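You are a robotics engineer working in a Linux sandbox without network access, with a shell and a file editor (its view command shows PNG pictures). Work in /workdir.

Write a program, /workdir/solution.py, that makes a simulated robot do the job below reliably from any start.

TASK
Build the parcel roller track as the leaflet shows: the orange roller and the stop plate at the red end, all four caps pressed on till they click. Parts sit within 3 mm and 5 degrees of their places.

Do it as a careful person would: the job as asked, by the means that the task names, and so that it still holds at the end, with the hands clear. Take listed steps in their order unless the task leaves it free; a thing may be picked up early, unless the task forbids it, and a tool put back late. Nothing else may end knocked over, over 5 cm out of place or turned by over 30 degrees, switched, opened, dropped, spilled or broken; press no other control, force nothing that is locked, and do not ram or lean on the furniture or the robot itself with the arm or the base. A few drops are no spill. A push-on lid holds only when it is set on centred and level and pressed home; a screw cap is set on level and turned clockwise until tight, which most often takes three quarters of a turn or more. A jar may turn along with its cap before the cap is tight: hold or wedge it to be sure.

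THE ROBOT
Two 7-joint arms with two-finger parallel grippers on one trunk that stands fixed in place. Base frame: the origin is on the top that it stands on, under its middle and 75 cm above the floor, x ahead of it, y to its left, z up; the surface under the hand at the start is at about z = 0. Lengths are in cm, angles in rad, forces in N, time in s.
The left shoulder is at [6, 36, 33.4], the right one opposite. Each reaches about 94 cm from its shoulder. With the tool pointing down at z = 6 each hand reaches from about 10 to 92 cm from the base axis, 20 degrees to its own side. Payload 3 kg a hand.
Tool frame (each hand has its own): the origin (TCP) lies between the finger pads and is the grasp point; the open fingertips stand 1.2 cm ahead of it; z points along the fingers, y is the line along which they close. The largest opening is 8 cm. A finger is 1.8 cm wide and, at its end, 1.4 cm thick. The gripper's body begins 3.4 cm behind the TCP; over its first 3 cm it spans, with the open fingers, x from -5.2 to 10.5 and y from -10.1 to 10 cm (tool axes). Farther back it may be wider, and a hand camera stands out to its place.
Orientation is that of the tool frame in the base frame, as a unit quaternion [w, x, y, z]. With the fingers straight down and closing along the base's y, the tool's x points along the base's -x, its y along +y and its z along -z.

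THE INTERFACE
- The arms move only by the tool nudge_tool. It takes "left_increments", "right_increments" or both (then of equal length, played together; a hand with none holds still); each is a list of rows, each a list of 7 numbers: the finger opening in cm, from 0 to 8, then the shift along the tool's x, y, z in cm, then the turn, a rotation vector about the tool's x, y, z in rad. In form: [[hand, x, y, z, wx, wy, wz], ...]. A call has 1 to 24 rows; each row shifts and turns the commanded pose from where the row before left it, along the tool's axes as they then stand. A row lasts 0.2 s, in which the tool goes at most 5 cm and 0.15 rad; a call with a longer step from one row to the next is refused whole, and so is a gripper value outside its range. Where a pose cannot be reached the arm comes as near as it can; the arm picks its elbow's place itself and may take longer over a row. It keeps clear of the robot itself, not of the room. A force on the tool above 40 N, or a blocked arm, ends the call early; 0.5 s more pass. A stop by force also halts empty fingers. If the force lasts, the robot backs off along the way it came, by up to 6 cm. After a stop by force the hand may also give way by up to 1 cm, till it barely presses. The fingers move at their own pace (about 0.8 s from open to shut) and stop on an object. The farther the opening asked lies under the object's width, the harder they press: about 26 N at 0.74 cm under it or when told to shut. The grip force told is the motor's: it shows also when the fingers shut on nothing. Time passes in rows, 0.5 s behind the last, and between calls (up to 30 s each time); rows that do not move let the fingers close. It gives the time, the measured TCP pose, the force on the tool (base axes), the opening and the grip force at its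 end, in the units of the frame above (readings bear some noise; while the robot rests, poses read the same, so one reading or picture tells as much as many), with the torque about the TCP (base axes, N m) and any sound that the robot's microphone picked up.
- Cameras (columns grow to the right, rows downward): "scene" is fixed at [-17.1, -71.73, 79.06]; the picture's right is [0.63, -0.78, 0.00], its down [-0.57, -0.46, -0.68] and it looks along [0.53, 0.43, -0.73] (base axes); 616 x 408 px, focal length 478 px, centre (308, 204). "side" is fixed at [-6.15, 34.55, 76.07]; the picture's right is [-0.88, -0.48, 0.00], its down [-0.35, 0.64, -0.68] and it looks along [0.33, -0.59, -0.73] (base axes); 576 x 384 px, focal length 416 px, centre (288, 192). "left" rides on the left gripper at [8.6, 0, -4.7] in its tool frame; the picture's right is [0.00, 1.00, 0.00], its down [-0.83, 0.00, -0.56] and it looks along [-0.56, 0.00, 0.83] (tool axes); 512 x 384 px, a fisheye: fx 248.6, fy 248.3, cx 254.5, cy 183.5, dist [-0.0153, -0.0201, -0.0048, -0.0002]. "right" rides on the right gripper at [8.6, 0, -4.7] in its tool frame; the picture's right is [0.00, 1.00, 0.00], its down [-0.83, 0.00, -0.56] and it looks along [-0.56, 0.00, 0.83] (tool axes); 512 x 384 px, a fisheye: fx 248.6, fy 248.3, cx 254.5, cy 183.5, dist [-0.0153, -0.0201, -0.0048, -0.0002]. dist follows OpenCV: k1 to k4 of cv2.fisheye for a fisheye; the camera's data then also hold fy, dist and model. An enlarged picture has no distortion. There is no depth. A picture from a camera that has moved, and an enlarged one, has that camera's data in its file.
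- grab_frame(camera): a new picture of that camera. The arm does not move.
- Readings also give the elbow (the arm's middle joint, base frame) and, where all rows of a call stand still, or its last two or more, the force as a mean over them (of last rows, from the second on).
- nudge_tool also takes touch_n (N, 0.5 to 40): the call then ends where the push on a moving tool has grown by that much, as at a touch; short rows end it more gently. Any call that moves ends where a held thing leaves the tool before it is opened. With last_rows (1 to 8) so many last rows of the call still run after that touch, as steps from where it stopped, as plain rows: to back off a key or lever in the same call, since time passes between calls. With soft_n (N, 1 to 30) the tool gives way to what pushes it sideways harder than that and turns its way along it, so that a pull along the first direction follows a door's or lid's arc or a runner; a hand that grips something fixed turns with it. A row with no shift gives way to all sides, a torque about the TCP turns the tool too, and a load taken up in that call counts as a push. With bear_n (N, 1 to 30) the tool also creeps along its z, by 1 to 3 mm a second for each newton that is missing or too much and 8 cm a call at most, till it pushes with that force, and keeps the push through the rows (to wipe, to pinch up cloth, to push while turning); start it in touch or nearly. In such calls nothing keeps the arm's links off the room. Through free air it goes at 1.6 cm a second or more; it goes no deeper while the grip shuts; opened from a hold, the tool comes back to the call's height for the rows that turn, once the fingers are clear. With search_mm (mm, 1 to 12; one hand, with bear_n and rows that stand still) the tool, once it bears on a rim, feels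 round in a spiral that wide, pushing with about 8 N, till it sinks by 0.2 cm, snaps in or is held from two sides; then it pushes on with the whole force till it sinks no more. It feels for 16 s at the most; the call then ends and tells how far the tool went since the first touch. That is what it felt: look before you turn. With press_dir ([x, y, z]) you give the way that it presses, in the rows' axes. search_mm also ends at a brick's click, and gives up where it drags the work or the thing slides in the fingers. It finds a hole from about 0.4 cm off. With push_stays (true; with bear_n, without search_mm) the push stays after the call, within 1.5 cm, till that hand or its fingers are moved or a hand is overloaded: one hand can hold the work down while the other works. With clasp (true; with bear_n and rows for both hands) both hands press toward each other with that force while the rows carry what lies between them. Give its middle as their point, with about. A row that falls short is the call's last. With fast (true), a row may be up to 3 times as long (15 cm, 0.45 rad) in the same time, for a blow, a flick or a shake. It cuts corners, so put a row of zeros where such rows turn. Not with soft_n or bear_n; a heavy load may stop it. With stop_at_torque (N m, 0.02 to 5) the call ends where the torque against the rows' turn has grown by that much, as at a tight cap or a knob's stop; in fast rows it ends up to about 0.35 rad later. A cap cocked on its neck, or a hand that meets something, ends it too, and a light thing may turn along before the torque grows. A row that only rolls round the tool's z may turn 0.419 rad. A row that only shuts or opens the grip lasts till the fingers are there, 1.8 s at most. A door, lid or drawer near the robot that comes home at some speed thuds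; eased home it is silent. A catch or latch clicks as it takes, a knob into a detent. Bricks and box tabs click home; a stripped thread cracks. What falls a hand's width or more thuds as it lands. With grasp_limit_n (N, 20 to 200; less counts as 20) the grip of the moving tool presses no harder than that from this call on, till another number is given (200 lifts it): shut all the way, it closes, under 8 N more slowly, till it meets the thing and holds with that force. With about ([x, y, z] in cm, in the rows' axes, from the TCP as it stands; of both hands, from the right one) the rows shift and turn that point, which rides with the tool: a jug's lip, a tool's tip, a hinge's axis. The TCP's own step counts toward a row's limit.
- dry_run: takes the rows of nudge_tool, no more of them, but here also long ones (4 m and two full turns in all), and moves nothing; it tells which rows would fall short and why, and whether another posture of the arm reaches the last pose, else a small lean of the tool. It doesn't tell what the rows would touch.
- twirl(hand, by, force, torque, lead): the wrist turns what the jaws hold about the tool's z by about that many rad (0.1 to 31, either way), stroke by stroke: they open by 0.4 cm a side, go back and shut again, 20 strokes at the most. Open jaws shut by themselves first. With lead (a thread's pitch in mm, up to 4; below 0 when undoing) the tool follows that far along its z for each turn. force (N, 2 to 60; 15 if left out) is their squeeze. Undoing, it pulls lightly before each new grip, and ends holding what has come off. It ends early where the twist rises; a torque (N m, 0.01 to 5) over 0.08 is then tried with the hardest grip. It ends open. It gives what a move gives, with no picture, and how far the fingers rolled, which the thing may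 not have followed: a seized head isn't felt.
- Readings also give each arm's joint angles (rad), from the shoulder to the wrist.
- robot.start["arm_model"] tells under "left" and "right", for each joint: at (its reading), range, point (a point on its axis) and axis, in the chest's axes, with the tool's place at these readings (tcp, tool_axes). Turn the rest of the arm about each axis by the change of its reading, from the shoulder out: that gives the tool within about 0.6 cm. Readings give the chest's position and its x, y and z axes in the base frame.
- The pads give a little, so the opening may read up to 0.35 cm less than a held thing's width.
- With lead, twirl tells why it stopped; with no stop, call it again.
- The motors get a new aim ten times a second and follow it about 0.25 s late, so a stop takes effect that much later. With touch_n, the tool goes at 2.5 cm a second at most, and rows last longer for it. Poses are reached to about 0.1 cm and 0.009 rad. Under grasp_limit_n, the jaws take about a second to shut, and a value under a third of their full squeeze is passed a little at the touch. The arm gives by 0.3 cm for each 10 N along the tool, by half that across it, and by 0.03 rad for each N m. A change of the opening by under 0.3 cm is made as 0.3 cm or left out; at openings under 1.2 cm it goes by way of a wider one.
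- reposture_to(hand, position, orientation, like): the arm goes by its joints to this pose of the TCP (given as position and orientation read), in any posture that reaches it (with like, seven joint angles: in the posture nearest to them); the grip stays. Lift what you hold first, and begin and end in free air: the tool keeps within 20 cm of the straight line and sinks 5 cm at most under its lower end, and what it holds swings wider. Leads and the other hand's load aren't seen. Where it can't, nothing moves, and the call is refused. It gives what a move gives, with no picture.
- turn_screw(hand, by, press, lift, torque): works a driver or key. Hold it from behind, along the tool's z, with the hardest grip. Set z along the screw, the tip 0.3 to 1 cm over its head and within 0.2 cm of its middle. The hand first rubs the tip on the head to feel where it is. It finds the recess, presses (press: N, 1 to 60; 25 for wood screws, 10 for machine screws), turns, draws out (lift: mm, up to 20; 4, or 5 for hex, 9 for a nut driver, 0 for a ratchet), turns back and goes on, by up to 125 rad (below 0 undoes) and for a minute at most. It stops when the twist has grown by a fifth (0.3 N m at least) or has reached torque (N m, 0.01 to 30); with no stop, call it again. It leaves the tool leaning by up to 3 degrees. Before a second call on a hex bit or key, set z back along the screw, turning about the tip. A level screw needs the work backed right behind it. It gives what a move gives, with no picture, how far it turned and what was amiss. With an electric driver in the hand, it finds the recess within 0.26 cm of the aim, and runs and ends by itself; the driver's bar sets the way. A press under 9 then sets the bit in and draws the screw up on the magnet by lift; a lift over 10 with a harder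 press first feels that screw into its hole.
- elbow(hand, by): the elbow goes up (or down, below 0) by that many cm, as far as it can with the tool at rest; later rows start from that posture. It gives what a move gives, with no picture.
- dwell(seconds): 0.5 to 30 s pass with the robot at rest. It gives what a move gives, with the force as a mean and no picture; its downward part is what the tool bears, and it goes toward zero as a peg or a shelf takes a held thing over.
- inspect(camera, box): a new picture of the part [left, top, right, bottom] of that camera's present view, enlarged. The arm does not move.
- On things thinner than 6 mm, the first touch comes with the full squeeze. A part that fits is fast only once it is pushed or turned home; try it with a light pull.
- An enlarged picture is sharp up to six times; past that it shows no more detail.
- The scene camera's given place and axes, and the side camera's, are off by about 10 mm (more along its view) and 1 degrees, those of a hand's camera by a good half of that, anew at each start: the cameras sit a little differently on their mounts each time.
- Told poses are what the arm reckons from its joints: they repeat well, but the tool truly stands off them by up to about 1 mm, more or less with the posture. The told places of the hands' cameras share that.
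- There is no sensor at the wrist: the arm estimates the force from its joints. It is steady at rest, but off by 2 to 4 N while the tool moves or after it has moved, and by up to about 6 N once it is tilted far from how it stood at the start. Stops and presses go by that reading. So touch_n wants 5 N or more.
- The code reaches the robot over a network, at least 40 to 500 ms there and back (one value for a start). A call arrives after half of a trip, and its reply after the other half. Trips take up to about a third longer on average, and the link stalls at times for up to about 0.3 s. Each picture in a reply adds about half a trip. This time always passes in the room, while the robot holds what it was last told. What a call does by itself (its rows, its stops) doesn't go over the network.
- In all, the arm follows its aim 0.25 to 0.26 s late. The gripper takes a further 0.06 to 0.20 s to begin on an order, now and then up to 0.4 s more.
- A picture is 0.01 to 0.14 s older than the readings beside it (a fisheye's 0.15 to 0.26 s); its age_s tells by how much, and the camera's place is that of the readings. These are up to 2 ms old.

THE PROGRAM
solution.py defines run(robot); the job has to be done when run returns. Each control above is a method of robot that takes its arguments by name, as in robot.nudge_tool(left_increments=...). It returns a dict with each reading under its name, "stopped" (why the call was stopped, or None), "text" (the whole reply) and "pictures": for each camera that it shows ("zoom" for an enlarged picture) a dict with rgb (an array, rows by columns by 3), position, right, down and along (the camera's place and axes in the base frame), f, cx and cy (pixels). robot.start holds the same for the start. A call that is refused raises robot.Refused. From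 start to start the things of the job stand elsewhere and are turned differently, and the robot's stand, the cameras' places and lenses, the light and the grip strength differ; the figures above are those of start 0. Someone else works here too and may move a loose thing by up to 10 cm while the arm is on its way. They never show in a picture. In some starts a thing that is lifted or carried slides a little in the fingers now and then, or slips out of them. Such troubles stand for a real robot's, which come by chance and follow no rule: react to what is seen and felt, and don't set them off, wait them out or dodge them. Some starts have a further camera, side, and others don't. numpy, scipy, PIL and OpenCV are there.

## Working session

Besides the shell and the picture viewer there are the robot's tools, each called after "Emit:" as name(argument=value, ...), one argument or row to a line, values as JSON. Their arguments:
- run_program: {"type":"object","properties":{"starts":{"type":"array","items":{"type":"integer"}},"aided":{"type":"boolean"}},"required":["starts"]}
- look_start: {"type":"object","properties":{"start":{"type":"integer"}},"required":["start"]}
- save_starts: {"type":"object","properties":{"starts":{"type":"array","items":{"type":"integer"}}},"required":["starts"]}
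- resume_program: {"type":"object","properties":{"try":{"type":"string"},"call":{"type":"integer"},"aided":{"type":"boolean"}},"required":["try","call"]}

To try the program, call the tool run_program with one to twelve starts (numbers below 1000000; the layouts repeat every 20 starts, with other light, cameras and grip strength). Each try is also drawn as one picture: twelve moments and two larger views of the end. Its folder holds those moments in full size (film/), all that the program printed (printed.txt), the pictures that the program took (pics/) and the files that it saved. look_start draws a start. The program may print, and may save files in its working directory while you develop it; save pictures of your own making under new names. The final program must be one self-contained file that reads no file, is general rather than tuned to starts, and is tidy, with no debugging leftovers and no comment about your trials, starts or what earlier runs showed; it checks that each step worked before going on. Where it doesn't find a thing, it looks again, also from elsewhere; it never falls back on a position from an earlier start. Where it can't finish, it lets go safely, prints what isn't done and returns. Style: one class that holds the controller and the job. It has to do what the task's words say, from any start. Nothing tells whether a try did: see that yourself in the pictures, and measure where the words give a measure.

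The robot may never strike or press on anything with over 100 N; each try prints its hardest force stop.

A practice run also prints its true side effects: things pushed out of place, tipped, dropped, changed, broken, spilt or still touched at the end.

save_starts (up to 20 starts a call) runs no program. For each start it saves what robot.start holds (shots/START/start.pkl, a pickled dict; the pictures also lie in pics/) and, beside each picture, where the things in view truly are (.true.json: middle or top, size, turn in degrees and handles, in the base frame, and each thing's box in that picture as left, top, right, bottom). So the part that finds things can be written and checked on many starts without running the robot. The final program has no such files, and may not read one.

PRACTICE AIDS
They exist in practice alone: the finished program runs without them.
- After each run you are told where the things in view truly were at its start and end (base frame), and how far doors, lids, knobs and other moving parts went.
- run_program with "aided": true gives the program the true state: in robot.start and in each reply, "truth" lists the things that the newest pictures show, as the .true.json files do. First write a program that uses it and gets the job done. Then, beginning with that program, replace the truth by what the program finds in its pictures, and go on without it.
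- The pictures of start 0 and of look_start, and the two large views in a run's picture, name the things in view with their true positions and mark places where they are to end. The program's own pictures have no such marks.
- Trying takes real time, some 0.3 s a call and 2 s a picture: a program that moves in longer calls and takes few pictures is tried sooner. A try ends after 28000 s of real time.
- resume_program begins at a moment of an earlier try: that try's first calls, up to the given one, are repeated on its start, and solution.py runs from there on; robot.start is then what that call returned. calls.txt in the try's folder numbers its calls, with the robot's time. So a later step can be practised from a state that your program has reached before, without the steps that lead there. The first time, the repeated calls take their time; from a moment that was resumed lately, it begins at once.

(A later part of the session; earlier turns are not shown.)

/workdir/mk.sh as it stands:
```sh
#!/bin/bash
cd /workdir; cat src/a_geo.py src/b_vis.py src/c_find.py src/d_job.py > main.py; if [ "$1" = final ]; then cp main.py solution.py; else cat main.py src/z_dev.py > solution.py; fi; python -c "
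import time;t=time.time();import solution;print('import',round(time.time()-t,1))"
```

Emit:
run_program(
  starts=[43,44,45,46,47,48,49,50,51,52,53,54],
  aided=false,
)

```text
start 43: the program ran to its end; ended at 761 s after 553 calls; force stops 0; side effects: none; picture: runs/036_start43/film.png
truly, at the start (base frame, cm): slotted rail middle [29.8, -4.0, 2.0], turned 0.0 degrees; yellow guide bar middle [29.8, 6.4, 1.7], turned 0.0 degrees; slotted rail middle [29.8, 1.2, 2.0], turned 0.0 degrees; yellow guide bar middle [38.1, 13.0, 1.7], turned 5.0 degrees; blue roller middle [22.4, -45.6, 2.1], turned -90.0 degrees; blue roller middle [22.4, -58.6, 2.1], turned -90.0 degrees; blue roller middle [37.2, -45.6, 2.1], turned -90.0 degrees; blue roller middle [37.2, -52.1, 2.1], turned -90.0 degrees; orange brake roller middle [22.4, -52.1, 2.1], turned -90.0 degrees; red stop plate middle [40.3, -13.5, 3.9], turned 0.0 degrees; green ramp middle [39.2, -33.0, 2.2], turned 0.0 degrees; push cap middle [33.8, -8.0, 1.5], turned 114.0 degrees; push cap middle [34.8, -15.5, 1.5], turned -90.0 degrees; push cap middle [34.8, -32.5, 1.5], turned -90.0 degrees; push cap middle [33.8, -41.0, 1.5], turned -150.0 degrees; track leaflet middle [55.2, -24.0, 13.3], turned -90.0 degrees
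truly, at the end (base frame, cm): slotted rail middle [17.7, -24.1, 2.8], turned -90.0 degrees; yellow guide bar middle [29.5, -24.0, 5.3], turned -90.0 degrees; slotted rail middle [29.4, -24.1, 2.8], turned 90.0 degrees; yellow guide bar middle [17.8, -24.1, 5.3], turned 90.0 degrees; blue roller middle [23.6, -15.5, 3.3], turned -90.0 degrees; blue roller middle [23.6, -19.8, 3.3], turned -90.0 degrees; blue roller middle [23.6, -24.1, 3.3], turned -90.0 degrees; blue roller middle [23.6, -28.4, 3.3], turned -90.0 degrees; orange brake roller middle [23.6, -32.7, 3.3], turned -90.0 degrees; red stop plate middle [23.6, -35.7, 4.5], turned -90.0 degrees; green ramp middle [23.6, -11.4, 3.0], turned -90.0 degrees; push cap middle [17.8, -37.4, 7.3], turned 33.0 degrees; push cap middle [17.8, -10.6, 7.3], turned -11.0 degrees; push cap middle [29.4, -37.4, 7.3], turned -130.0 degrees; push cap middle [29.4, -10.6, 7.3], turned -60.0 degrees; washcloth middle [23.0, -79.8, 2.2], its own corners [[21.9, -84.6, 0.3], [29.1, -75.8, 0.3], [19.6, -77.7, 3.9], [13.7, -86.8, 0.3]], 28% lying open
The track is built.

start 44: the program ran to its end; ended at 734 s after 575 calls; force stops 1, the hardest at 55 N; side effects: none; picture: runs/036_start44/film.png
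truly, at the start (base frame, cm): slotted rail middle [25.3, -4.9, 2.0], turned 179.0 degrees; yellow guide bar middle [29.8, 6.4, 1.7], turned 0.0 degrees; slotted rail middle [29.8, 1.2, 2.0], turned 0.0 degrees; yellow guide bar middle [29.8, 11.6, 1.7], turned 0.0 degrees; blue roller middle [22.4, -45.6, 2.1], turned -90.0 degrees; blue roller middle [22.4, -58.6, 2.1], turned -90.0 degrees; blue roller middle [37.2, -45.6, 2.1], turned -90.0 degrees; blue roller middle [37.2, -52.1, 2.1], turned -90.0 degrees; orange brake roller middle [22.4, -52.1, 2.1], turned -90.0 degrees; red stop plate middle [40.3, -13.5, 3.9], turned 0.0 degrees; green ramp middle [39.2, -33.0, 2.2], turned 0.0 degrees; push cap middle [37.1, -12.0, 1.5], turned 77.0 degrees; push cap middle [36.9, -18.0, 1.5], turned 5.0 degrees; push cap middle [34.8, -32.5, 1.5], turned -90.0 degrees; push cap middle [34.8, -38.0, 1.5], turned -90.0 degrees; track leaflet middle [55.2, -24.0, 13.3], turned -90.0 degrees
truly, at the end (base frame, cm): slotted rail middle [29.3, -24.2, 2.8], turned 90.0 degrees; yellow guide bar middle [17.7, -24.1, 5.3], turned 90.0 degrees; slotted rail middle [17.6, -24.1, 2.8], turned 90.0 degrees; yellow guide bar middle [29.3, -24.1, 5.3], turned -90.0 degrees; blue roller middle [23.6, -15.5, 3.3], turned -91.0 degrees; blue roller middle [23.5, -19.8, 3.3], turned -90.0 degrees; blue roller middle [23.6, -24.1, 3.3], turned -91.0 degrees; blue roller middle [23.5, -28.5, 3.3], turned -90.0 degrees; orange brake roller middle [23.4, -32.7, 3.3], turned -90.0 degrees; red stop plate middle [23.5, -35.7, 4.5], turned -90.0 degrees; green ramp middle [23.6, -11.4, 3.0], turned -90.0 degrees; push cap middle [17.7, -10.6, 7.3], turned 136.0 degrees; push cap middle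 [29.3, -10.7, 7.3], turned 66.0 degrees; push cap middle [29.2, -37.5, 7.3], turned -130.0 degrees; push cap middle [17.6, -37.4, 7.3], turned -41.0 degrees; washcloth middle [23.0, -79.8, 2.2], its own corners [[21.9, -84.6, 0.3], [29.1, -75.8, 0.3], [19.6, -77.7, 3.9], [13.7, -86.8, 0.3]], 28% lying open
truly, parts that move: right drawer of the table slides from 0 (shut) to 310 (open) mm: 0 at the start, 0 to 0 on the way, 0 at the end
The track is built.

start 45: the program ran to its end; ended at 968 s after 586 calls; force stops 0; side effects: none; picture: runs/036_start45/film.png
truly, at the start (base frame, cm): slotted rail middle [29.8, -4.0, 2.0], turned 0.0 degrees; yellow guide bar middle [29.8, 6.4, 1.7], turned 0.0 degrees; slotted rail middle [29.8, 1.2, 2.0], turned 0.0 degrees; yellow guide bar middle [39.8, 13.2, 1.7], turned 165.0 degrees; blue roller middle [22.4, -45.6, 2.1], turned -90.0 degrees; blue roller middle [22.4, -58.6, 2.1], turned -90.0 degrees; blue roller middle [37.2, -45.6, 2.1], turned -90.0 degrees; blue roller middle [37.2, -52.1, 2.1], turned -90.0 degrees; orange brake roller middle [22.4, -52.1, 2.1], turned -90.0 degrees; red stop plate middle [40.3, -13.5, 3.9], turned 0.0 degrees; green ramp middle [39.2, -33.0, 2.2], turned 0.0 degrees; push cap middle [34.9, -8.0, 1.5], turned -111.0 degrees; push cap middle [35.8, -22.2, 1.5], turned -65.0 degrees; push cap middle [34.8, -32.5, 1.5], turned -90.0 degrees; push cap middle [34.8, -38.0, 1.5], turned -90.0 degrees; track leaflet middle [55.2, -24.0, 13.3], turned -90.0 degrees
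truly, at the end (base frame, cm): slotted rail middle [17.7, -24.1, 2.8], turned -90.0 degrees; yellow guide bar middle [29.5, -24.1, 5.3], turned -90.0 degrees; slotted rail middle [29.5, -24.1, 2.8], turned -90.0 degrees; yellow guide bar middle [17.7, -24.0, 5.3], turned 90.0 degrees; blue roller middle [23.6, -15.5, 3.3], turned -90.0 degrees; blue roller middle [23.6, -19.8, 3.3], turned -90.0 degrees; blue roller middle [23.7, -24.1, 3.3], turned -90.0 degrees; blue roller middle [23.5, -28.4, 3.3], turned -90.0 degrees; orange brake roller middle [23.6, -32.6, 3.3], turned -90.0 degrees; red stop plate middle [23.6, -35.7, 4.5], turned -90.0 degrees; green ramp middle [23.6, -11.4, 3.0], turned -90.0 degrees; push cap middle [17.8, -37.4, 7.3], turned 160.0 degrees; push cap middle [17.8, -10.6, 7.3], turned 5.0 degrees; push cap middle [29.4, -37.4, 7.3], turned -130.0 degrees; push cap middle [29.4, -10.6, 7.3], turned 0.0 degrees; washcloth middle [23.0, -79.8, 2.2], its own corners [[21.9, -84.6, 0.3], [29.1, -75.8, 0.3], [19.6, -77.7, 3.9], [13.7, -86.8, 0.3]], 28% lying open
The track is built.

start 46: the program ran to its end; ended at 1099 s after 653 calls; force stops 0; side effects: none; picture: runs/036_start46/film.png
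truly, at the start (base frame, cm): slotted rail middle [29.8, -4.0, 2.0], turned 0.0 degrees; yellow guide bar middle [34.5, 6.7, 1.7], turned 178.0 degrees; slotted rail middle [38.0, 1.1, 2.0], turned -176.0 degrees; yellow guide bar middle [28.7, 15.5, 1.7], turned 12.0 degrees; blue roller middle [22.4, -45.6, 2.1], turned -90.0 degrees; blue roller middle [22.4, -58.6, 2.1], turned -90.0 degrees; blue roller middle [37.2, -45.6, 2.1], turned -90.0 degrees; blue roller middle [37.2, -52.1, 2.1], turned -90.0 degrees; orange brake roller middle [22.4, -52.1, 2.1], turned -90.0 degrees; red stop plate middle [40.3, -13.5, 3.9], turned 0.0 degrees; green ramp middle [39.2, -33.0, 2.2], turned 0.0 degrees; push cap middle [34.8, -10.0, 1.5], turned -90.0 degrees; push cap middle [36.4, -15.9, 1.5], turned -11.0 degrees; push cap middle [34.8, -32.5, 1.5], turned -90.0 degrees; push cap middle [34.8, -38.0, 1.5], turned -90.0 degrees; track leaflet middle [55.2, -24.0, 13.3], turned -90.0 degrees
truly, at the end (base frame, cm): slotted rail middle [17.7, -24.1, 2.8], turned 90.0 degrees; yellow guide bar middle [29.5, -23.9, 5.3], turned 90.0 degrees; slotted rail middle [29.5, -24.0, 2.8], turned 90.0 degrees; yellow guide bar middle [17.8, -24.1, 5.3], turned 90.0 degrees; blue roller middle [23.6, -15.5, 3.3], turned -90.0 degrees; blue roller middle [23.6, -24.1, 3.3], turned -90.0 degrees; blue roller middle [23.5, -19.7, 3.3], turned -90.0 degrees; blue roller middle [23.6, -28.3, 3.3], turned -90.0 degrees; orange brake roller middle [23.7, -32.7, 3.3], turned -90.0 degrees; red stop plate middle [23.7, -35.7, 4.5], turned -90.0 degrees; green ramp middle [23.5, -11.3, 3.0], turned -90.0 degrees; push cap middle [17.8, -37.4, 7.3], turned 178.0 degrees; push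 cap middle [17.8, -10.6, 7.3], turned 70.0 degrees; push cap middle [29.4, -10.6, 7.3], turned -127.0 degrees; push cap middle [29.4, -37.4, 7.3], turned -130.0 degrees; washcloth middle [23.0, -79.8, 2.2], its own corners [[21.9, -84.6, 0.3], [29.1, -75.8, 0.3], [19.6, -77.7, 3.9], [13.7, -86.8, 0.3]], 28% lying open
truly, parts that move: right drawer of the table slides from 0 (shut) to 310 (open) mm: 0 at the start, 0 to 0 on the way, 0 at the end
cap: the part slipped in the fingers
cap: the part is no longer where it was
The track is built.

start 47: the program ran to its end; ended at 880 s after 598 calls; force stops 0; side effects: none; picture: runs/036_start47/film.png
truly, at the start (base frame, cm): slotted rail middle [29.8, -4.0, 2.0], turned 0.0 degrees; yellow guide bar middle [29.8, 6.4, 1.7], turned 0.0 degrees; slotted rail middle [29.8, 1.2, 2.0], turned 0.0 degrees; yellow guide bar middle [29.8, 11.6, 1.7], turned 0.0 degrees; blue roller middle [22.4, -45.6, 2.1], turned -90.0 degrees; blue roller middle [22.4, -58.6, 2.1], turned -90.0 degrees; blue roller middle [37.2, -45.6, 2.1], turned -90.0 degrees; blue roller middle [37.2, -52.1, 2.1], turned -90.0 degrees; orange brake roller middle [22.4, -52.1, 2.1], turned -90.0 degrees; red stop plate middle [40.3, -13.5, 3.9], turned 0.0 degrees; green ramp middle [41.6, -27.9, 2.2], turned 6.0 degrees; push cap middle [37.5, -9.7, 1.5], turned 93.0 degrees; push cap middle [36.0, -19.3, 1.5], turned -54.0 degrees; push cap middle [34.8, -32.5, 1.5], turned -90.0 degrees; push cap middle [34.8, -38.0, 1.5], turned -90.0 degrees; track leaflet middle [55.2, -24.0, 13.3], turned -90.0 degrees
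truly, at the end (base frame, cm): slotted rail middle [17.7, -24.0, 2.8], turned -90.0 degrees; yellow guide bar middle [17.8, -23.9, 5.3], turned 90.0 degrees; slotted rail middle [29.5, -24.0, 2.8], turned -90.0 degrees; yellow guide bar middle [29.5, -24.0, 5.3], turned -90.0 degrees; blue roller middle [23.6, -15.4, 3.3], turned -90.0 degrees; blue roller middle [23.6, -19.8, 3.3], turned -90.0 degrees; blue roller middle [23.6, -28.4, 3.3], turned -90.0 degrees; blue roller middle [23.6, -24.0, 3.3], turned -90.0 degrees; orange brake roller middle [23.6, -32.7, 3.3], turned -90.0 degrees; red stop plate middle [23.7, -35.7, 4.5], turned -90.0 degrees; green ramp middle [23.6, -11.4, 3.0], turned -90.0 degrees; push cap middle [29.4, -37.4, 7.3], turned 64.0 degrees; push cap middle [17.8, -10.6, 7.3], turned 16.0 degrees; push cap middle [29.4, -10.6, 7.3], turned -21.0 degrees; push cap middle [17.8, -37.4, 7.3], turned -50.0 degrees; washcloth middle [23.0, -79.8, 2.2], its own corners [[21.9, -84.6, 0.3], [29.1, -75.8, 0.3], [19.6, -77.7, 3.9], [13.7, -86.8, 0.3]], 28% lying open
The track is built.

start 48: the program ran to its end; ended at 1105 s after 666 calls; force stops 0; side effects: none; picture: runs/036_start48/film.png
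truly, at the start (base frame, cm): slotted rail middle [29.8, -4.0, 2.0], turned 0.0 degrees; yellow guide bar middle [29.8, 6.4, 1.7], turned 0.0 degrees; slotted rail middle [29.8, 1.2, 2.0], turned 0.0 degrees; yellow guide bar middle [29.8, 11.6, 1.7], turned 0.0 degrees; blue roller middle [22.4, -45.6, 2.1], turned -90.0 degrees; blue roller middle [22.4, -58.6, 2.1], turned -90.0 degrees; blue roller middle [37.2, -45.6, 2.1], turned -90.0 degrees; blue roller middle [37.2, -52.1, 2.1], turned -90.0 degrees; orange brake roller middle [22.4, -52.1, 2.1], turned -90.0 degrees; red stop plate middle [40.3, -13.5, 3.9], turned 0.0 degrees; green ramp middle [39.2, -33.0, 2.2], turned 0.0 degrees; push cap middle [37.1, -7.5, 1.5], turned 19.0 degrees; push cap middle [35.5, -19.9, 1.5], turned -60.0 degrees; push cap middle [34.3, -27.3, 1.5], turned 156.0 degrees; push cap middle [34.8, -38.0, 1.5], turned -90.0 degrees; track leaflet middle [55.2, -24.0, 13.3], turned -90.0 degrees
truly, at the end (base frame, cm): slotted rail middle [17.7, -24.1, 2.8], turned -90.0 degrees; yellow guide bar middle [29.4, -24.0, 5.3], turned 90.0 degrees; slotted rail middle [29.4, -23.9, 2.8], turned -90.0 degrees; yellow guide bar middle [17.8, -24.1, 5.3], turned 90.0 degrees; blue roller middle [23.6, -15.4, 3.3], turned -89.0 degrees; blue roller middle [23.6, -19.7, 3.3], turned -89.0 degrees; blue roller middle [23.6, -24.0, 3.3], turned -89.0 degrees; blue roller middle [23.6, -28.4, 3.3], turned -89.0 degrees; orange brake roller middle [23.6, -32.6, 3.3], turned -89.0 degrees; red stop plate middle [23.7, -35.6, 4.5], turned -89.0 degrees; green ramp middle [23.6, -11.3, 3.0], turned -89.0 degrees; push cap middle [17.8, -37.5, 7.3], turned -90.0 degrees; push cap middle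 [17.7, -10.7, 7.3], turned 9.0 degrees; push cap middle [29.4, -37.4, 7.3], turned 126.0 degrees; push cap middle [29.3, -10.6, 7.3], turned 0.0 degrees; washcloth middle [23.0, -79.8, 2.2], its own corners [[21.9, -84.6, 0.3], [29.1, -75.8, 0.3], [19.6, -77.7, 3.9], [13.7, -86.8, 0.3]], 28% lying open
truly, parts that move: right drawer of the table slides from 0 (shut) to 310 (open) mm: 0 at the start, 0 to 0 on the way, 0 at the end
ramp: the part slipped in the fingers
guide bar: the part slipped in the fingers
The track is built.

start 49: the program ran to its end; ended at 941 s after 690 calls; force stops 0; side effects: none; picture: runs/036_start49/film.png
truly, at the start (base frame, cm): slotted rail middle [29.8, -4.0, 2.0], turned 0.0 degrees; yellow guide bar middle [29.8, 6.4, 1.7], turned 0.0 degrees; slotted rail middle [29.8, 1.2, 2.0], turned 0.0 degrees; yellow guide bar middle [29.8, 11.6, 1.7], turned 0.0 degrees; blue roller middle [22.4, -45.6, 2.1], turned -90.0 degrees; blue roller middle [22.4, -58.6, 2.1], turned -90.0 degrees; blue roller middle [37.2, -45.6, 2.1], turned -90.0 degrees; blue roller middle [37.2, -52.1, 2.1], turned -90.0 degrees; orange brake roller middle [22.4, -52.1, 2.1], turned -90.0 degrees; red stop plate middle [40.3, -13.5, 3.9], turned 0.0 degrees; green ramp middle [39.2, -33.0, 2.2], turned 0.0 degrees; push cap middle [35.5, -15.0, 1.5], turned -41.0 degrees; push cap middle [36.4, -20.4, 1.5], turned 85.0 degrees; push cap middle [34.8, -32.5, 1.5], turned -90.0 degrees; push cap middle [34.8, -38.0, 1.5], turned -90.0 degrees; track leaflet middle [55.2, -24.0, 13.3], turned -90.0 degrees
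truly, at the end (base frame, cm): slotted rail middle [17.7, -24.1, 2.8], turned -90.0 degrees; yellow guide bar middle [17.8, -24.0, 5.3], turned 90.0 degrees; slotted rail middle [29.5, -24.0, 2.8], turned -90.0 degrees; yellow guide bar middle [29.5, -23.9, 5.3], turned 90.0 degrees; blue roller middle [23.7, -15.4, 3.3], turned -90.0 degrees; blue roller middle [23.6, -19.8, 3.3], turned -90.0 degrees; blue roller middle [23.6, -24.1, 3.3], turned -90.0 degrees; blue roller middle [23.5, -28.3, 3.3], turned -90.0 degrees; orange brake roller middle [23.5, -32.7, 3.3], turned -90.0 degrees; red stop plate middle [23.6, -35.6, 4.5], turned -90.0 degrees; green ramp middle [23.7, -11.3, 3.0], turned -90.0 degrees; push cap middle [29.4, -37.4, 7.3], turned -72.0 degrees; push cap middle [17.8, -10.6, 7.3], turned 156.0 degrees; push cap middle [29.4, -10.6, 7.3], turned -20.0 degrees; push cap middle [17.8, -37.4, 7.3], turned -45.0 degrees; washcloth middle [23.0, -79.8, 2.2], its own corners [[21.9, -84.6, 0.3], [29.1, -75.8, 0.3], [19.6, -77.7, 3.9], [13.7, -86.8, 0.3]], 28% lying open
ramp: the part slipped in the fingers
guide bar: the part slipped in the fingers
The track is built.

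start 50: the program ran to its end; ended at 826 s after 566 calls; force stops 0; side effects: none; picture: runs/036_start50/film.png
truly, at the start (base frame, cm): slotted rail middle [29.8, -4.0, 2.0], turned 0.0 degrees; yellow guide bar middle [29.8, 6.4, 1.7], turned 0.0 degrees; slotted rail middle [29.8, 1.2, 2.0], turned 0.0 degrees; yellow guide bar middle [29.8, 11.6, 1.7], turned 0.0 degrees; blue roller middle [22.4, -45.6, 2.1], turned -90.0 degrees; blue roller middle [22.4, -58.6, 2.1], turned -90.0 degrees; blue roller middle [37.2, -45.6, 2.1], turned -90.0 degrees; blue roller middle [37.2, -52.1, 2.1], turned -90.0 degrees; orange brake roller middle [22.4, -52.1, 2.1], turned -90.0 degrees; red stop plate middle [40.3, -13.5, 3.9], turned 0.0 degrees; green ramp middle [39.2, -33.0, 2.2], turned 0.0 degrees; push cap middle [34.8, -11.9, 1.5], turned 176.0 degrees; push cap middle [34.8, -15.5, 1.5], turned -90.0 degrees; push cap middle [34.8, -32.5, 1.5], turned -90.0 degrees; push cap middle [34.8, -38.0, 1.5], turned -90.0 degrees; track leaflet middle [55.2, -24.0, 13.3], turned -90.0 degrees
truly, at the end (base frame, cm): slotted rail middle [17.8, -24.1, 2.8], turned -90.0 degrees; yellow guide bar middle [17.8, -23.9, 5.3], turned 90.0 degrees; slotted rail middle [29.5, -24.1, 2.8], turned -90.0 degrees; yellow guide bar middle [29.5, -24.0, 5.3], turned -90.0 degrees; blue roller middle [23.6, -15.5, 3.3], turned -90.0 degrees; blue roller middle [23.7, -24.1, 3.3], turned -90.0 degrees; blue roller middle [23.7, -19.8, 3.3], turned -90.0 degrees; blue roller middle [23.6, -28.4, 3.3], turned -90.0 degrees; orange brake roller middle [23.6, -32.7, 3.3], turned -90.0 degrees; red stop plate middle [23.6, -35.6, 4.5], turned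 -90.0 degrees; green ramp middle [23.7, -11.4, 3.0], turned -90.0 degrees; push cap middle [17.8, -37.4, 7.3], turned 106.0 degrees; push cap middle [17.8, -10.6, 7.3], turned -10.0 degrees; push cap middle [29.4, -37.4, 7.3], turned -131.0 degrees; push cap middle [29.4, -10.6, 7.3], turned 0.0 degrees; washcloth middle [23.0, -79.8, 2.2], its own corners [[21.9, -84.6, 0.3], [29.1, -75.8, 0.3], [19.6, -77.7, 3.9], [13.7, -86.8, 0.3]], 28% lying open
truly, parts that move: right drawer of the table slides from 0 (shut) to 310 (open) mm: 0 at the start, 0 to 0 on the way, 0 at the end
The track is built.

start 51: the program ran to its end; ended at 995 s after 597 calls; force stops 0; side effects: none; picture: runs/036_start51/film.png
truly, at the start (base frame, cm): slotted rail middle [29.8, -4.0, 2.0], turned 0.0 degrees; yellow guide bar middle [29.8, 6.4, 1.7], turned 0.0 degrees; slotted rail middle [29.8, 1.2, 2.0], turned 0.0 degrees; yellow guide bar middle [35.0, 14.6, 1.7], turned -6.0 degrees; blue roller middle [22.4, -45.6, 2.1], turned -90.0 degrees; blue roller middle [22.4, -58.6, 2.1], turned -90.0 degrees; blue roller middle [37.2, -45.6, 2.1], turned -90.0 degrees; blue roller middle [37.2, -52.1, 2.1], turned -90.0 degrees; orange brake roller middle [22.4, -52.1, 2.1], turned -90.0 degrees; red stop plate middle [40.3, -13.5, 3.9], turned 0.0 degrees; green ramp middle [39.2, -33.0, 2.2], turned 0.0 degrees; push cap middle [37.1, -11.1, 1.5], turned -38.0 degrees; push cap middle [34.8, -15.5, 1.5], turned -90.0 degrees; push cap middle [34.8, -32.5, 1.5], turned -90.0 degrees; push cap middle [34.8, -38.0, 1.5], turned -90.0 degrees; track leaflet middle [55.2, -24.0, 13.3], turned -90.0 degrees
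truly, at the end (base frame, cm): slotted rail middle [17.8, -24.1, 2.8], turned -90.0 degrees; yellow guide bar middle [29.4, -24.0, 5.3], turned -90.0 degrees; slotted rail middle [29.4, -23.9, 2.8], turned -90.0 degrees; yellow guide bar middle [17.7, -24.0, 5.3], turned -90.0 degrees; blue roller middle [23.6, -15.4, 3.3], turned -89.0 degrees; blue roller middle [23.7, -19.7, 3.3], turned -89.0 degrees; blue roller middle [23.7, -24.1, 3.3], turned -89.0 degrees; blue roller middle [23.7, -28.4, 3.3], turned -89.0 degrees; orange brake roller middle [23.7, -32.6, 3.3], turned -89.0 degrees; red stop plate middle [23.7, -35.6, 4.5], turned -89.0 degrees; green ramp middle [23.7, -11.3, 3.0], turned -89.0 degrees; push cap middle [17.7, -10.6, 7.3], turned 20.0 degrees; push cap middle [29.4, -37.4, 7.3], turned -120.0 degrees; push cap middle [29.3, -10.6, 7.3], turned -20.0 degrees; push cap middle [17.8, -37.4, 7.3], turned -30.0 degrees; washcloth middle [23.0, -79.8, 2.2], its own corners [[21.9, -84.6, 0.3], [29.1, -75.8, 0.3], [19.6, -77.7, 3.9], [13.7, -86.8, 0.3]], 28% lying open
The track is built.

start 52: the program ran to its end; ended at 2069 s after 1463 calls; force stops 0; side effects: none; picture: runs/036_start52/film.png
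truly, at the start (base frame, cm): slotted rail middle [29.8, -4.0, 2.0], turned 0.0 degrees; yellow guide bar middle [29.8, 6.4, 1.7], turned 0.0 degrees; slotted rail middle [29.8, 1.2, 2.0], turned 0.0 degrees; yellow guide bar middle [29.8, 11.6, 1.7], turned 0.0 degrees; blue roller middle [22.4, -45.6, 2.1], turned -90.0 degrees; blue roller middle [22.4, -58.6, 2.1], turned -90.0 degrees; blue roller middle [37.2, -45.6, 2.1], turned -90.0 degrees; blue roller middle [37.2, -52.1, 2.1], turned -90.0 degrees; orange brake roller middle [22.4, -52.1, 2.1], turned -90.0 degrees; red stop plate middle [40.3, -13.5, 3.9], turned 0.0 degrees; green ramp middle [39.2, -33.0, 2.2], turned 0.0 degrees; push cap middle [35.9, -12.4, 1.5], turned -156.0 degrees; push cap middle [35.4, -18.5, 1.5], turned -4.0 degrees; push cap middle [34.8, -32.5, 1.5], turned -90.0 degrees; push cap middle [34.8, -38.0, 1.5], turned -90.0 degrees; track leaflet middle [55.2, -24.0, 13.3], turned -90.0 degrees
truly, at the end (base frame, cm): slotted rail middle [17.9, -24.1, 2.8], turned -90.0 degrees; yellow guide bar middle [17.9, -23.9, 5.3], turned 90.0 degrees; slotted rail middle [29.5, -24.1, 2.8], turned -90.0 degrees; yellow guide bar middle [29.5, -24.1, 5.3], turned -90.0 degrees; blue roller middle [23.7, -15.5, 3.3], turned -90.0 degrees; blue roller middle [23.7, -24.1, 3.3], turned -90.0 degrees; blue roller middle [23.7, -19.8, 3.3], turned -90.0 degrees; blue roller middle [23.7, -28.4, 3.3], turned -90.0 degrees; orange brake roller middle [23.7, -32.7, 3.3], turned -90.0 degrees; red stop plate middle [23.8, -35.6, 4.5], turned -90.0 degrees; green ramp middle [23.8, -11.4, 3.0], turned -90.0 degrees; push cap middle [17.8, -37.4, 7.3], turned 123.0 degrees; push cap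 middle [17.9, -10.6, 7.3], turned 65.0 degrees; push cap middle [29.4, -37.5, 7.3], turned -121.0 degrees; push cap middle [34.7, -38.0, 1.5], turned -101.0 degrees; washcloth middle [23.0, -79.8, 2.2], its own corners [[21.9, -84.6, 0.3], [29.1, -75.8, 0.3], [19.6, -77.7, 3.9], [13.7, -86.8, 0.3]], 28% lying open
cap: the part does not go into its seat
cap: the part was not found
cap: the part is no longer where it was
cap: the part is no longer where it was
cap: the part was not found
cap: there is no way to take the part
cap: the part does not go into its seat
cap: the part was not found
cap: there is no way to take the part
cap: there is no way to take the part
cap: there is no way to take the part
cap: there is no way to take the part
Stopped: a cap could not be put in its place
Not done: cap

start 53: the program ran to its end; ended at 849 s after 568 calls; force stops 0; side effects: none; picture: runs/036_start53/film.png
truly, at the start (base frame, cm): slotted rail middle [29.8, -4.0, 2.0], turned 0.0 degrees; yellow guide bar middle [29.8, 6.4, 1.7], turned 0.0 degrees; slotted rail middle [29.8, 1.2, 2.0], turned 0.0 degrees; yellow guide bar middle [29.6, 14.4, 1.7], turned 172.0 degrees; blue roller middle [22.4, -45.6, 2.1], turned -90.0 degrees; blue roller middle [22.4, -58.6, 2.1], turned -90.0 degrees; blue roller middle [37.2, -45.6, 2.1], turned -90.0 degrees; blue roller middle [37.2, -52.1, 2.1], turned -90.0 degrees; orange brake roller middle [22.4, -52.1, 2.1], turned -90.0 degrees; red stop plate middle [40.3, -13.5, 3.9], turned 0.0 degrees; green ramp middle [39.2, -33.0, 2.2], turned 0.0 degrees; push cap middle [34.8, -10.0, 1.5], turned -90.0 degrees; push cap middle [34.2, -17.0, 1.5], turned 171.0 degrees; push cap middle [33.7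, -34.5, 1.5], turned 75.0 degrees; push cap middle [34.8, -38.0, 1.5], turned -90.0 degrees; track leaflet middle [55.2, -24.0, 13.3], turned -90.0 degrees
truly, at the end (base frame, cm): slotted rail middle [17.7, -24.0, 2.8], turned -90.0 degrees; yellow guide bar middle [29.4, -24.0, 5.3], turned -90.0 degrees; slotted rail middle [29.4, -24.0, 2.8], turned -90.0 degrees; yellow guide bar middle [17.7, -24.1, 5.3], turned 90.0 degrees; blue roller middle [23.6, -15.4, 3.3], turned -90.0 degrees; blue roller middle [23.5, -24.0, 3.3], turned -90.0 degrees; blue roller middle [23.5, -19.8, 3.3], turned -90.0 degrees; blue roller middle [23.5, -28.3, 3.3], turned -90.0 degrees; orange brake roller middle [23.6, -32.6, 3.3], turned -90.0 degrees; red stop plate middle [23.6, -35.6, 4.5], turned -90.0 degrees; green ramp middle [23.5, -11.3, 3.0], turned -90.0 degrees; push cap middle [17.8, -37.4, 7.3], turned 170.0 degrees; push cap middle [17.7, -10.6, 7.3], turned -109.0 degrees; push cap middle [29.3, -10.6, 7.3], turned 164.0 degrees; push cap middle [29.4, -37.4, 7.3], turned -91.0 degrees; washcloth middle [23.0, -79.8, 2.2], its own corners [[21.9, -84.6, 0.3], [29.1, -75.8, 0.3], [19.6, -77.7, 3.9], [13.7, -86.8, 0.3]], 28% lying open
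The track is built.

start 54: the program ran to its end; ended at 973 s after 637 calls; force stops 0; side effects: none; picture: runs/036_start54/film.png
truly, at the start (base frame, cm): slotted rail middle [29.8, -4.0, 2.0], turned 0.0 degrees; yellow guide bar middle [29.8, 6.4, 1.7], turned 0.0 degrees; slotted rail middle [29.8, 1.2, 2.0], turned 0.0 degrees; yellow guide bar middle [38.8, 15.0, 1.7], turned 7.0 degrees; blue roller middle [22.4, -45.6, 2.1], turned -90.0 degrees; blue roller middle [22.4, -58.6, 2.1], turned -90.0 degrees; blue roller middle [37.2, -45.6, 2.1], turned -90.0 degrees; blue roller middle [37.2, -52.1, 2.1], turned -90.0 degrees; orange brake roller middle [22.4, -52.1, 2.1], turned -90.0 degrees; red stop plate middle [40.3, -13.5, 3.9], turned 0.0 degrees; green ramp middle [39.2, -33.0, 2.2], turned 0.0 degrees; push cap middle [34.8, -10.0, 1.5], turned -90.0 degrees; push cap middle [34.8, -15.5, 1.5], turned -90.0 degrees; push cap middle [33.7, -30.2, 1.5], turned -171.0 degrees; push cap middle [34.8, -38.0, 1.5], turned -90.0 degrees; track leaflet middle [55.2, -24.0, 13.3], turned -90.0 degrees
truly, at the end (base frame, cm): slotted rail middle [17.8, -24.1, 2.8], turned -90.0 degrees; yellow guide bar middle [17.8, -23.9, 5.3], turned 90.0 degrees; slotted rail middle [29.5, -24.1, 2.8], turned -90.0 degrees; yellow guide bar middle [29.5, -24.0, 5.3], turned 90.0 degrees; blue roller middle [23.7, -15.5, 3.3], turned -90.0 degrees; blue roller middle [23.6, -19.8, 3.3], turned -90.0 degrees; blue roller middle [23.6, -24.1, 3.3], turned -90.0 degrees; blue roller middle [23.7, -28.4, 3.3], turned -90.0 degrees; orange brake roller middle [23.6, -32.7, 3.3], turned -90.0 degrees; red stop plate middle [23.6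, -35.7, 4.5], turned -90.0 degrees; green ramp middle [23.6, -11.4, 3.0], turned -90.0 degrees; push cap middle [17.8, -37.4, 7.3], turned 169.0 degrees; push cap middle [17.8, -10.6, 7.3], turned -22.0 degrees; push cap middle [29.4, -37.4, 7.3], turned 149.0 degrees; push cap middle [29.4, -10.6, 7.3], turned 0.0 degrees; washcloth middle [23.0, -79.8, 2.2], its own corners [[21.9, -84.6, 0.3], [29.1, -75.8, 0.3], [19.6, -77.7, 3.9], [13.7, -86.8, 0.3]], 28% lying open
rail: the part slipped in the fingers
cap: the part is no longer where it was
The track is built.
```

```bash
cd /workdir; ls runs/036_start52/pics | wc -l; ls runs/036_start52/pics | tail -5; ls runs/036_start52/film; cat src/z_dev.py; cat fl.py | head -40; grep -n "cap\|CAP" src/c_find.py
```

```text
680
989_zoom.png
994_zoom.json
994_zoom.png
999_right.json
999_right.png
00_0s.png
01_52s.png
02_115s.png
03_191s.png
04_299s.png
05_465s.png
06_754s.png
07_932s.png
08_1157s.png
09_1423s.png
10_1765s.png
11_2069s.png


# ---- development wrapper
import sys as _sys, pickle as _pk, time as _tm, traceback as _tb
_B=[None]; _TR=[None]
def _f(a,n=2): return '['+' '.join(('%.'+str(n)+'f')%x for x in np.ravel(a))+']'
def _ang(T):
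    a=Rotation.from_matrix((T@turn("y",180))[:3,:3]).as_euler("ZYX",degrees=True); return a
def _ps(T): return _f(place_of(T))+_f(_ang(T),0)
def _truth(item):
    T=_TR[0]
    if not T or not hasattr(item,'kind'): return ''
    key={'rail':'rail','guide bar':'bar','blue roller':'blue','orange roller':'orange','stop plate':'stop','ramp':'ramp','cap':'cap'}[item.kind.name]
    T=[t for t in T if key in t['name'] and 'yaw' in t and 'tilt' in t]
    if not T: return ' T none'
    t=min(T,key=lambda t:np.linalg.norm(t['centre']-place_of(item.pose)))
    return ' T%s y%s t%s'%(t['centre'],t['yaw'],t['tilt'])
class _Robot:
    def __init__(s,r): s.r=r; s.start=r.start; s.Refused=r.Refused; s.n=0; s.rec=[('start',{},{a:b for a,b in r.start.items() if a not in('pictures','truth')})]
    def __getattr__(s,name):
        def call(**k):
            s.n+=1
            try: out=getattr(s.r,name)(**k)
            except s.Refused as e: print('  #%d REFUSED'%s.n,name,str(e)[:200]); s.rec.append((name,k,str(e))); raise
            s.rec.append((name,k,{a:b for a,b in out.items() if a not in('pictures','truth')})); s.last=out
            if out.get('truth'): T=out['truth']; _TR[0]=T['things'] if isinstance(T,dict) else T
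            if name=='dry_run':
                if 'every row is in reach' not in out['text']: print('  #%d dry'%s.n,out['text'][:260].replace('\n',' '))
            elif name not in('grab_frame','inspect','dwell'):
                ex=[l for l in out['text'].split('\n') if not l.startswith(('left','right_','right joints','chest','clock','stops so far'))]
                ex=' '.join(ex).replace('the force on the tool changed by as much as was asked','TOUCH').split('; the commanded')[0]
                arm=_B[0].arm; d=arm.side; p=_B[0].pose_of.__func__(Record(reading=out),arm)
                print('  #%d %.0fs %s%s F%s op%.2f J%s %s'%(s.n,out['clock'],d[0].upper(),_ps(p),_f(out[d+'_contact_force'],0),out[d+'_opening'],_f(out[d+'_joint angles'],1),ex[:300]))
            return out
        return call
def _wrap(name,after):
    f=getattr(TrackBuilder,name,None)
    if f is None: return
    def g(s,*a,**k):
        t=_tm.process_time(); _FITS.clear()
        try: r=f(s,*a,**k)
        except RuntimeError as e:
            if not getattr(e,'told',0): print('!!',name,'#%d'%s.robot.n,e,' '.join(_FITS[-6:])); e.told=1
            raise
        m=after(s,r,*a)
        if m is not None: print(name,m,'(%.1fs)'%(_tm.process_time()-t) if _tm.process_time()-t>1.5 else '')
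        return r
    setattr(TrackBuilder,name,g)
_FITS=[]; _LAST=['']; _fit=fit
def fit(*a,**k):
    r=_fit(*a,**k); _LAST[0]='%.2f/%d'%(r.support,r.merit); _FITS.append(_LAST[0]); return r
def _pp(p): return '%s%s y%.1f t%.1f'%(p.kind.name if hasattr(p,'kind') else '',_f(place_of(p.pose)),heading(p.pose),np.degrees(np.arccos(np.clip(p.pose[2,2],-1,1))))
def _plan(s,r,*a): return 'NONE' if r is None else '%s %s cost %.1f take%s put%s hold%s'%(r.take.arm.side,_pp(r.take.part),r.cost,_ps(r.take.hand),_ps(r.put.hand),_ps(r.take.grip.hold))+(' meet%s %s'%(_ps(r.meeting@r.take.grip.hold),_ps(r.meeting@r.taking)) if r.meeting is not None else '')
_wrap('calibrate_on',lambda s,r,*a:' '.join(_FITS[-6:])+_pp(Record(pose=r[0]))+' mount'+_f(step_of(s.arm.mount),3))
_wrap('set_up',lambda s,r,*a:'missing %s leaflet '%[k.name for k in KINDS if s.missing(k)]+(_pp(s.leaflet) if s.leaflet else 'NONE')+'; '+'; '.join(_pp(p) for p in s.parts))
_wrap('survey',lambda s,r,*a:'missing %s open %d'%([k.name for k in KINDS if s.missing(k)],len(s.open_steps())))
_wrap('forget',lambda s,r,p:_sys._getframe(2).f_code.co_name+' '+_pp(p)+' '+_LAST[0]); _wrap('push_aside',lambda s,r,*a:str(r)); _wrap('press_home',lambda s,r,*a:str(r))
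_wrap('find_fallen',lambda s,r,v,k,*a:'%s %s %s'%(k.name,r,_pp(s.parts[-1])+_truth(s.parts[-1]) if r else ''))
_wrap('locate_track',lambda s,r,*a:' '.join(_FITS)+' '+_pp(Record(pose=r)))
_wrap('locate_held',lambda s,r,*a:' '.join(_FITS[-3:])+' '+_pp(s.held)+' slid'+_f(place_of(s.arm.planned.hold@s.arm.grip))+_f(np.degrees(step_of(s.arm.planned.hold@s.arm.grip)[3:]),1)+_truth(s.held))
_wrap('workable_plan',_plan); _wrap('plan_handover',_plan)
_wrap('pick',lambda s,r,p:'%s %s %s'%(r,' '.join(_FITS),_truth(p.part)))
for _n in ('thread','slot_in'): _wrap(_n,lambda s,r,seat,*a:'%s h%s'%(r,_f(s.ends_over(seat))))
_wrap('press_from_above',lambda s,r,*a:'h%.2f %s'%(r,s.sounds))
_wrap('put_on_pin',lambda s,r,seat,*a:'%s h%.2f %s'%(r,s.height_over(seat),s.sounds))
_wrap('seated',lambda s,r,p,seat,*a:'%s %s %s%s'%(r,' '.join(_FITS),_pp(p),_truth(p)))
for _n in ('travel','align','place','do_step','set_down','recover','hand_over','attempt','put_away','close_on'): _wrap(_n,lambda *a:None)
_SNAP=[]; _look=TrackBuilder.look
def look(s,*a,**k):
    a=[list(x) for x in a]; v=_look(s,*a,**k); a=a[0] if a else None; out=s.robot.last; A=s.arm
    _SNAP.append(dict(n=s.robot.n,why=_sys._getframe(1).f_code.co_name,pic={c:b for c,b in list(out['pictures'].values())[0].items() if c!='rgb'},box=a,hand=s.hand,opening=s.opening,mount=A.mount,white=A.white,offset=A.offset,side=A.side,
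        bed=None if s.bed is None else s.bed.pose.copy(),leaflet=None if s.leaflet is None else s.leaflet.pose.copy(),grip=None if A.grip is None else A.grip.copy(),
        parts=[(p.kind.name,p.pose.copy(),'held' if p is s.held else 'placed' if any(p is t.part for t in s.steps) else 'loose') for p in s.parts],stands=[(k.name,t.pose.copy()) for t in s.stands for k in KINDS if k.stand is t.shape],truth=[(t['name'],list(t['centre']),t.get('yaw'),t.get('tilt')) for t in _TR[0] or [] if 'centre' in t]))
    return v
TrackBuilder.look=look
def _scenario(b): b.build()
#SCENARIO
def run(robot):
    real=_sys.stdout; _sys.stdout=open('log.txt','w',buffering=1); R=_Robot(robot); b=TrackBuilder(R); _B[0]=b; t=_tm.time()
    try: _scenario(b)
    except Exception: _tb.print_exc(file=_sys.stdout)
    print('cpu %.0f real %.0f'%(_tm.process_time(),_tm.time()-t))
    _pk.dump(_SNAP,open('snap.pkl','wb'))
    _pk.dump([(n,k,o if isinstance(o,str) else {a:b for a,b in o.items() if a!='pictures'}) for n,k,o in R.rec],open('calls.pkl','wb'))
    _sys.stdout=real
    print('done',sum(s.part is not None for s in b.steps),'/15',*[l[3:60].strip()+';' for l in open('log.txt') if l.startswith(('!!','Stop','Trace'))][:8])
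exec(open('/workdir/ob.py').read())
def groups(run):
    S=snaps(run); L=[s for s in S.values()]; G=[]
    calls=pickle.load(open(f'/workdir/runs/{run}/calls.pkl','rb'))
    for i,s in enumerate(L):
        if s['why']=='close_up' and not any(st=='held' for _,_,st in s['parts']):
            if G and s['n']-G[-1][-1]['n']<9 and L[i-1] is G[-1][-1] and len(G[-1])<3: G[-1].append(s)
            else: G.append([s])
    return S,G
def crop(v,p,half=3.2,size=250,g=.6):
    c=project(v,[p])[0]; r=half*v.focal[0]/np.linalg.norm(place_of(v.pose)-p); k=size/(2*r)
    M=np.array([[k,0,size/2-k*c[0]],[0,k,size/2-k*c[1]]]); return cv2.warpAffine(np.clip((v.rgb/255)**g*255,0,255).astype(np.uint8),M,(size,size),flags=cv2.INTER_CUBIC)
44:    """Grips along and across the bed that take a cap as if it were a ball, however it is turned."""
117:CAP = kind("cap", cap_shape(), "black", (1.8, 1.8, 1.7), SPUN,
123:KINDS = PLATE, RAMP, BAR, RAIL, BLUE_ROLLER, ORANGE_ROLLER, CAP
140:    steps += [(CAP, shift(x, y, 5.85)) for y in rows for x in (PIN_REACH, -PIN_REACH)]
147:    ends = np.outer((-1, 1), (0, 0, high[2]) if part_kind is CAP else (high[0], 0, 0))
312:    if part_kind is CAP:
```

View /workdir/runs/036_start52/film.png

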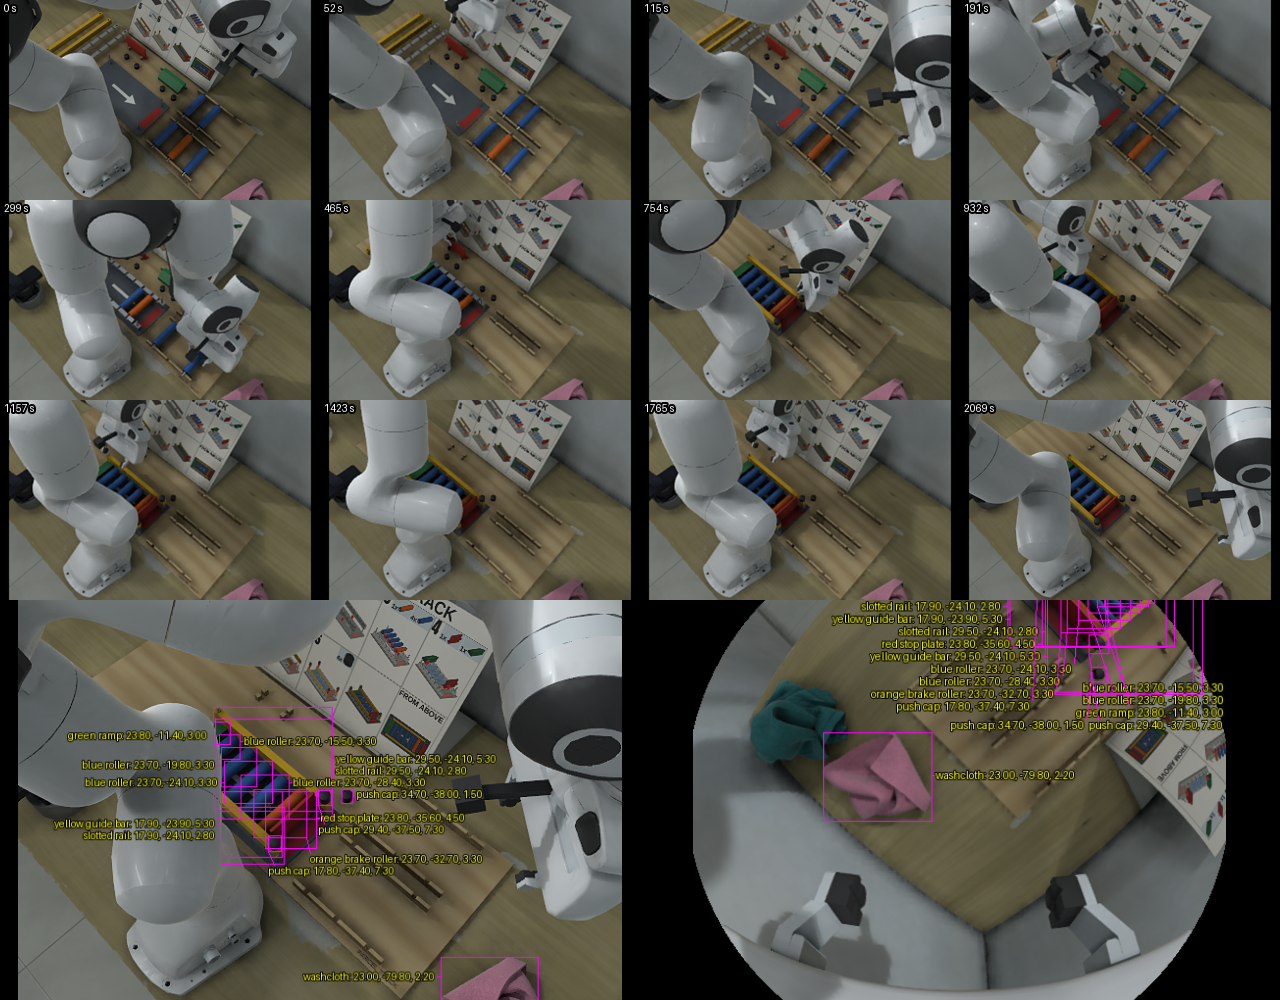

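```bash
cd /workdir && cp solution.py old/solution_035.py && ./mk.sh && cat tr.sh ctx.sh && sed -n 1,60p src/c_find.py
```

```text
import 1.4
#!/bin/bash
# tr.sh run : trouble lines only
grep -E '^(DROP|!!|forget|survey|find_fallen|press_home|push_aside|cpu|plan_handover [lr]|The track|Not done|Stopped|Trace)' runs/$1/log.txt | grep -v 'the part slipped in the fingers\|forget attempt' | sed -E 's/ \([0-9.]+s\)//; s/ hold\[.*//' | cut -c1-${W:-150} | uniq | head -${N:-40}
#!/bin/bash
# ctx.sh run : context round the troubles
grep -n -B${B:-7} -A${A:-1} -m${M:-4} '^!!' runs/$1/log.txt | grep -v "^--" | sed -E 's/ J\[[^]]*\]//; s/^[0-9]+[-:]//' | cut -c1-${W:-230}


# ----------------------------------------------------------------------------------- parts

SAME = [np.eye(4)]
END_FOR_END = [np.eye(4), turn("z", 180)]
ROLLED = [flip @ turn("x", angle) for angle in (0, -20, 20) for flip in END_FOR_END]
SPUN = [turn("z", angle) for angle in range(0, 360, 10)]
ON_SIDE, OVERTURNED = turn("x", 90), turn("x", 180)
TUMBLED = SAME + [OVERTURNED] + [turn("z", yaw) @ turn("y", tilt)
                                 for tilt in (45, 90, 135) for yaw in range(0, 360, 45)]
PAD_MIDDLE = 0.3        # ahead of the TCP
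FINGER_TIP = 1.2


def side_grips(width, offsets, heights, pitches, leans=(0,), frame=np.eye(4), extra=0.0):
    """Grips across the y axis of a frame on a part; the first choices cost least.

    `take` is the tool's pose in the part's frame when the fingers close, `span` apart. They
    may lean then; the part lines up with the pads, and the tool holds it at the pose `hold`.
    """
    grips = []
    for x, z, pitch, lean in product(offsets, heights, pitches, leans):
        at, angled = frame @ shift(x, 0, z), hand_pose((0, 0, 0), 0, pitch) @ shift(z=-PAD_MIDDLE)
        cost = extra + 0.06 * x ** 2 + 2 * abs(z - heights[0]) + 0.04 * abs(pitch - pitches[0])
        grips.append(Record(cost=cost + 0.15 * abs(lean), pitch=pitch, width=width,
                            span=width + 0.025 * abs(lean), hold=at @ angled,
                            take=at @ turn("x", lean) @ angled))
    return grips


def fallen_grips(rest, width, height, offsets, pitches, leans=(0, 10, -10), depth=1.9):
    """Grips on a part that lies turned by `rest`, as deep as the ground allows."""
    grips = []
    for flip, pitch in product(END_FOR_END, pitches):
        tips = 0.9 * (np.cos(np.radians(pitch)) + abs(np.sin(np.radians(pitch))))
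        deep = tips + max(0.15 - height / 2, height / 2 - depth)
        heights = (deep, deep + 0.35) if height > 1 else (deep,)
        grips += side_grips(width, offsets, heights, (pitch,), leans, inverse(rest) @ flip)
    return grips


def ball_grips(pose, bed):
    """Grips along and across the bed that take a cap as if it were a ball, however it is turned."""
    frames = [inverse(pose) @ shift(*place_of(pose)) @ turn("z", heading(bed) + yaw)
              for yaw in range(0, 360, 90)]
    grips = [grip for frame in frames
             for grip in side_grips(1.9, (0,), (0.5, 0.7, 0.9, 1.1), (0, 20), frame=frame)]
    for grip in grips:
        grip.span = 2.6
    return grips


def ramp_grips(depth):
    """One finger tip takes the low face over the given depth, the other pad the high one.

    A leaning hand reaches deeper, since the low side sinks as the ramp lines up with the pads.
    """
    def pose(x, yaw, lean):
        sine, cosine = np.sin(np.radians(lean)), np.cos(np.radians(lean))
```

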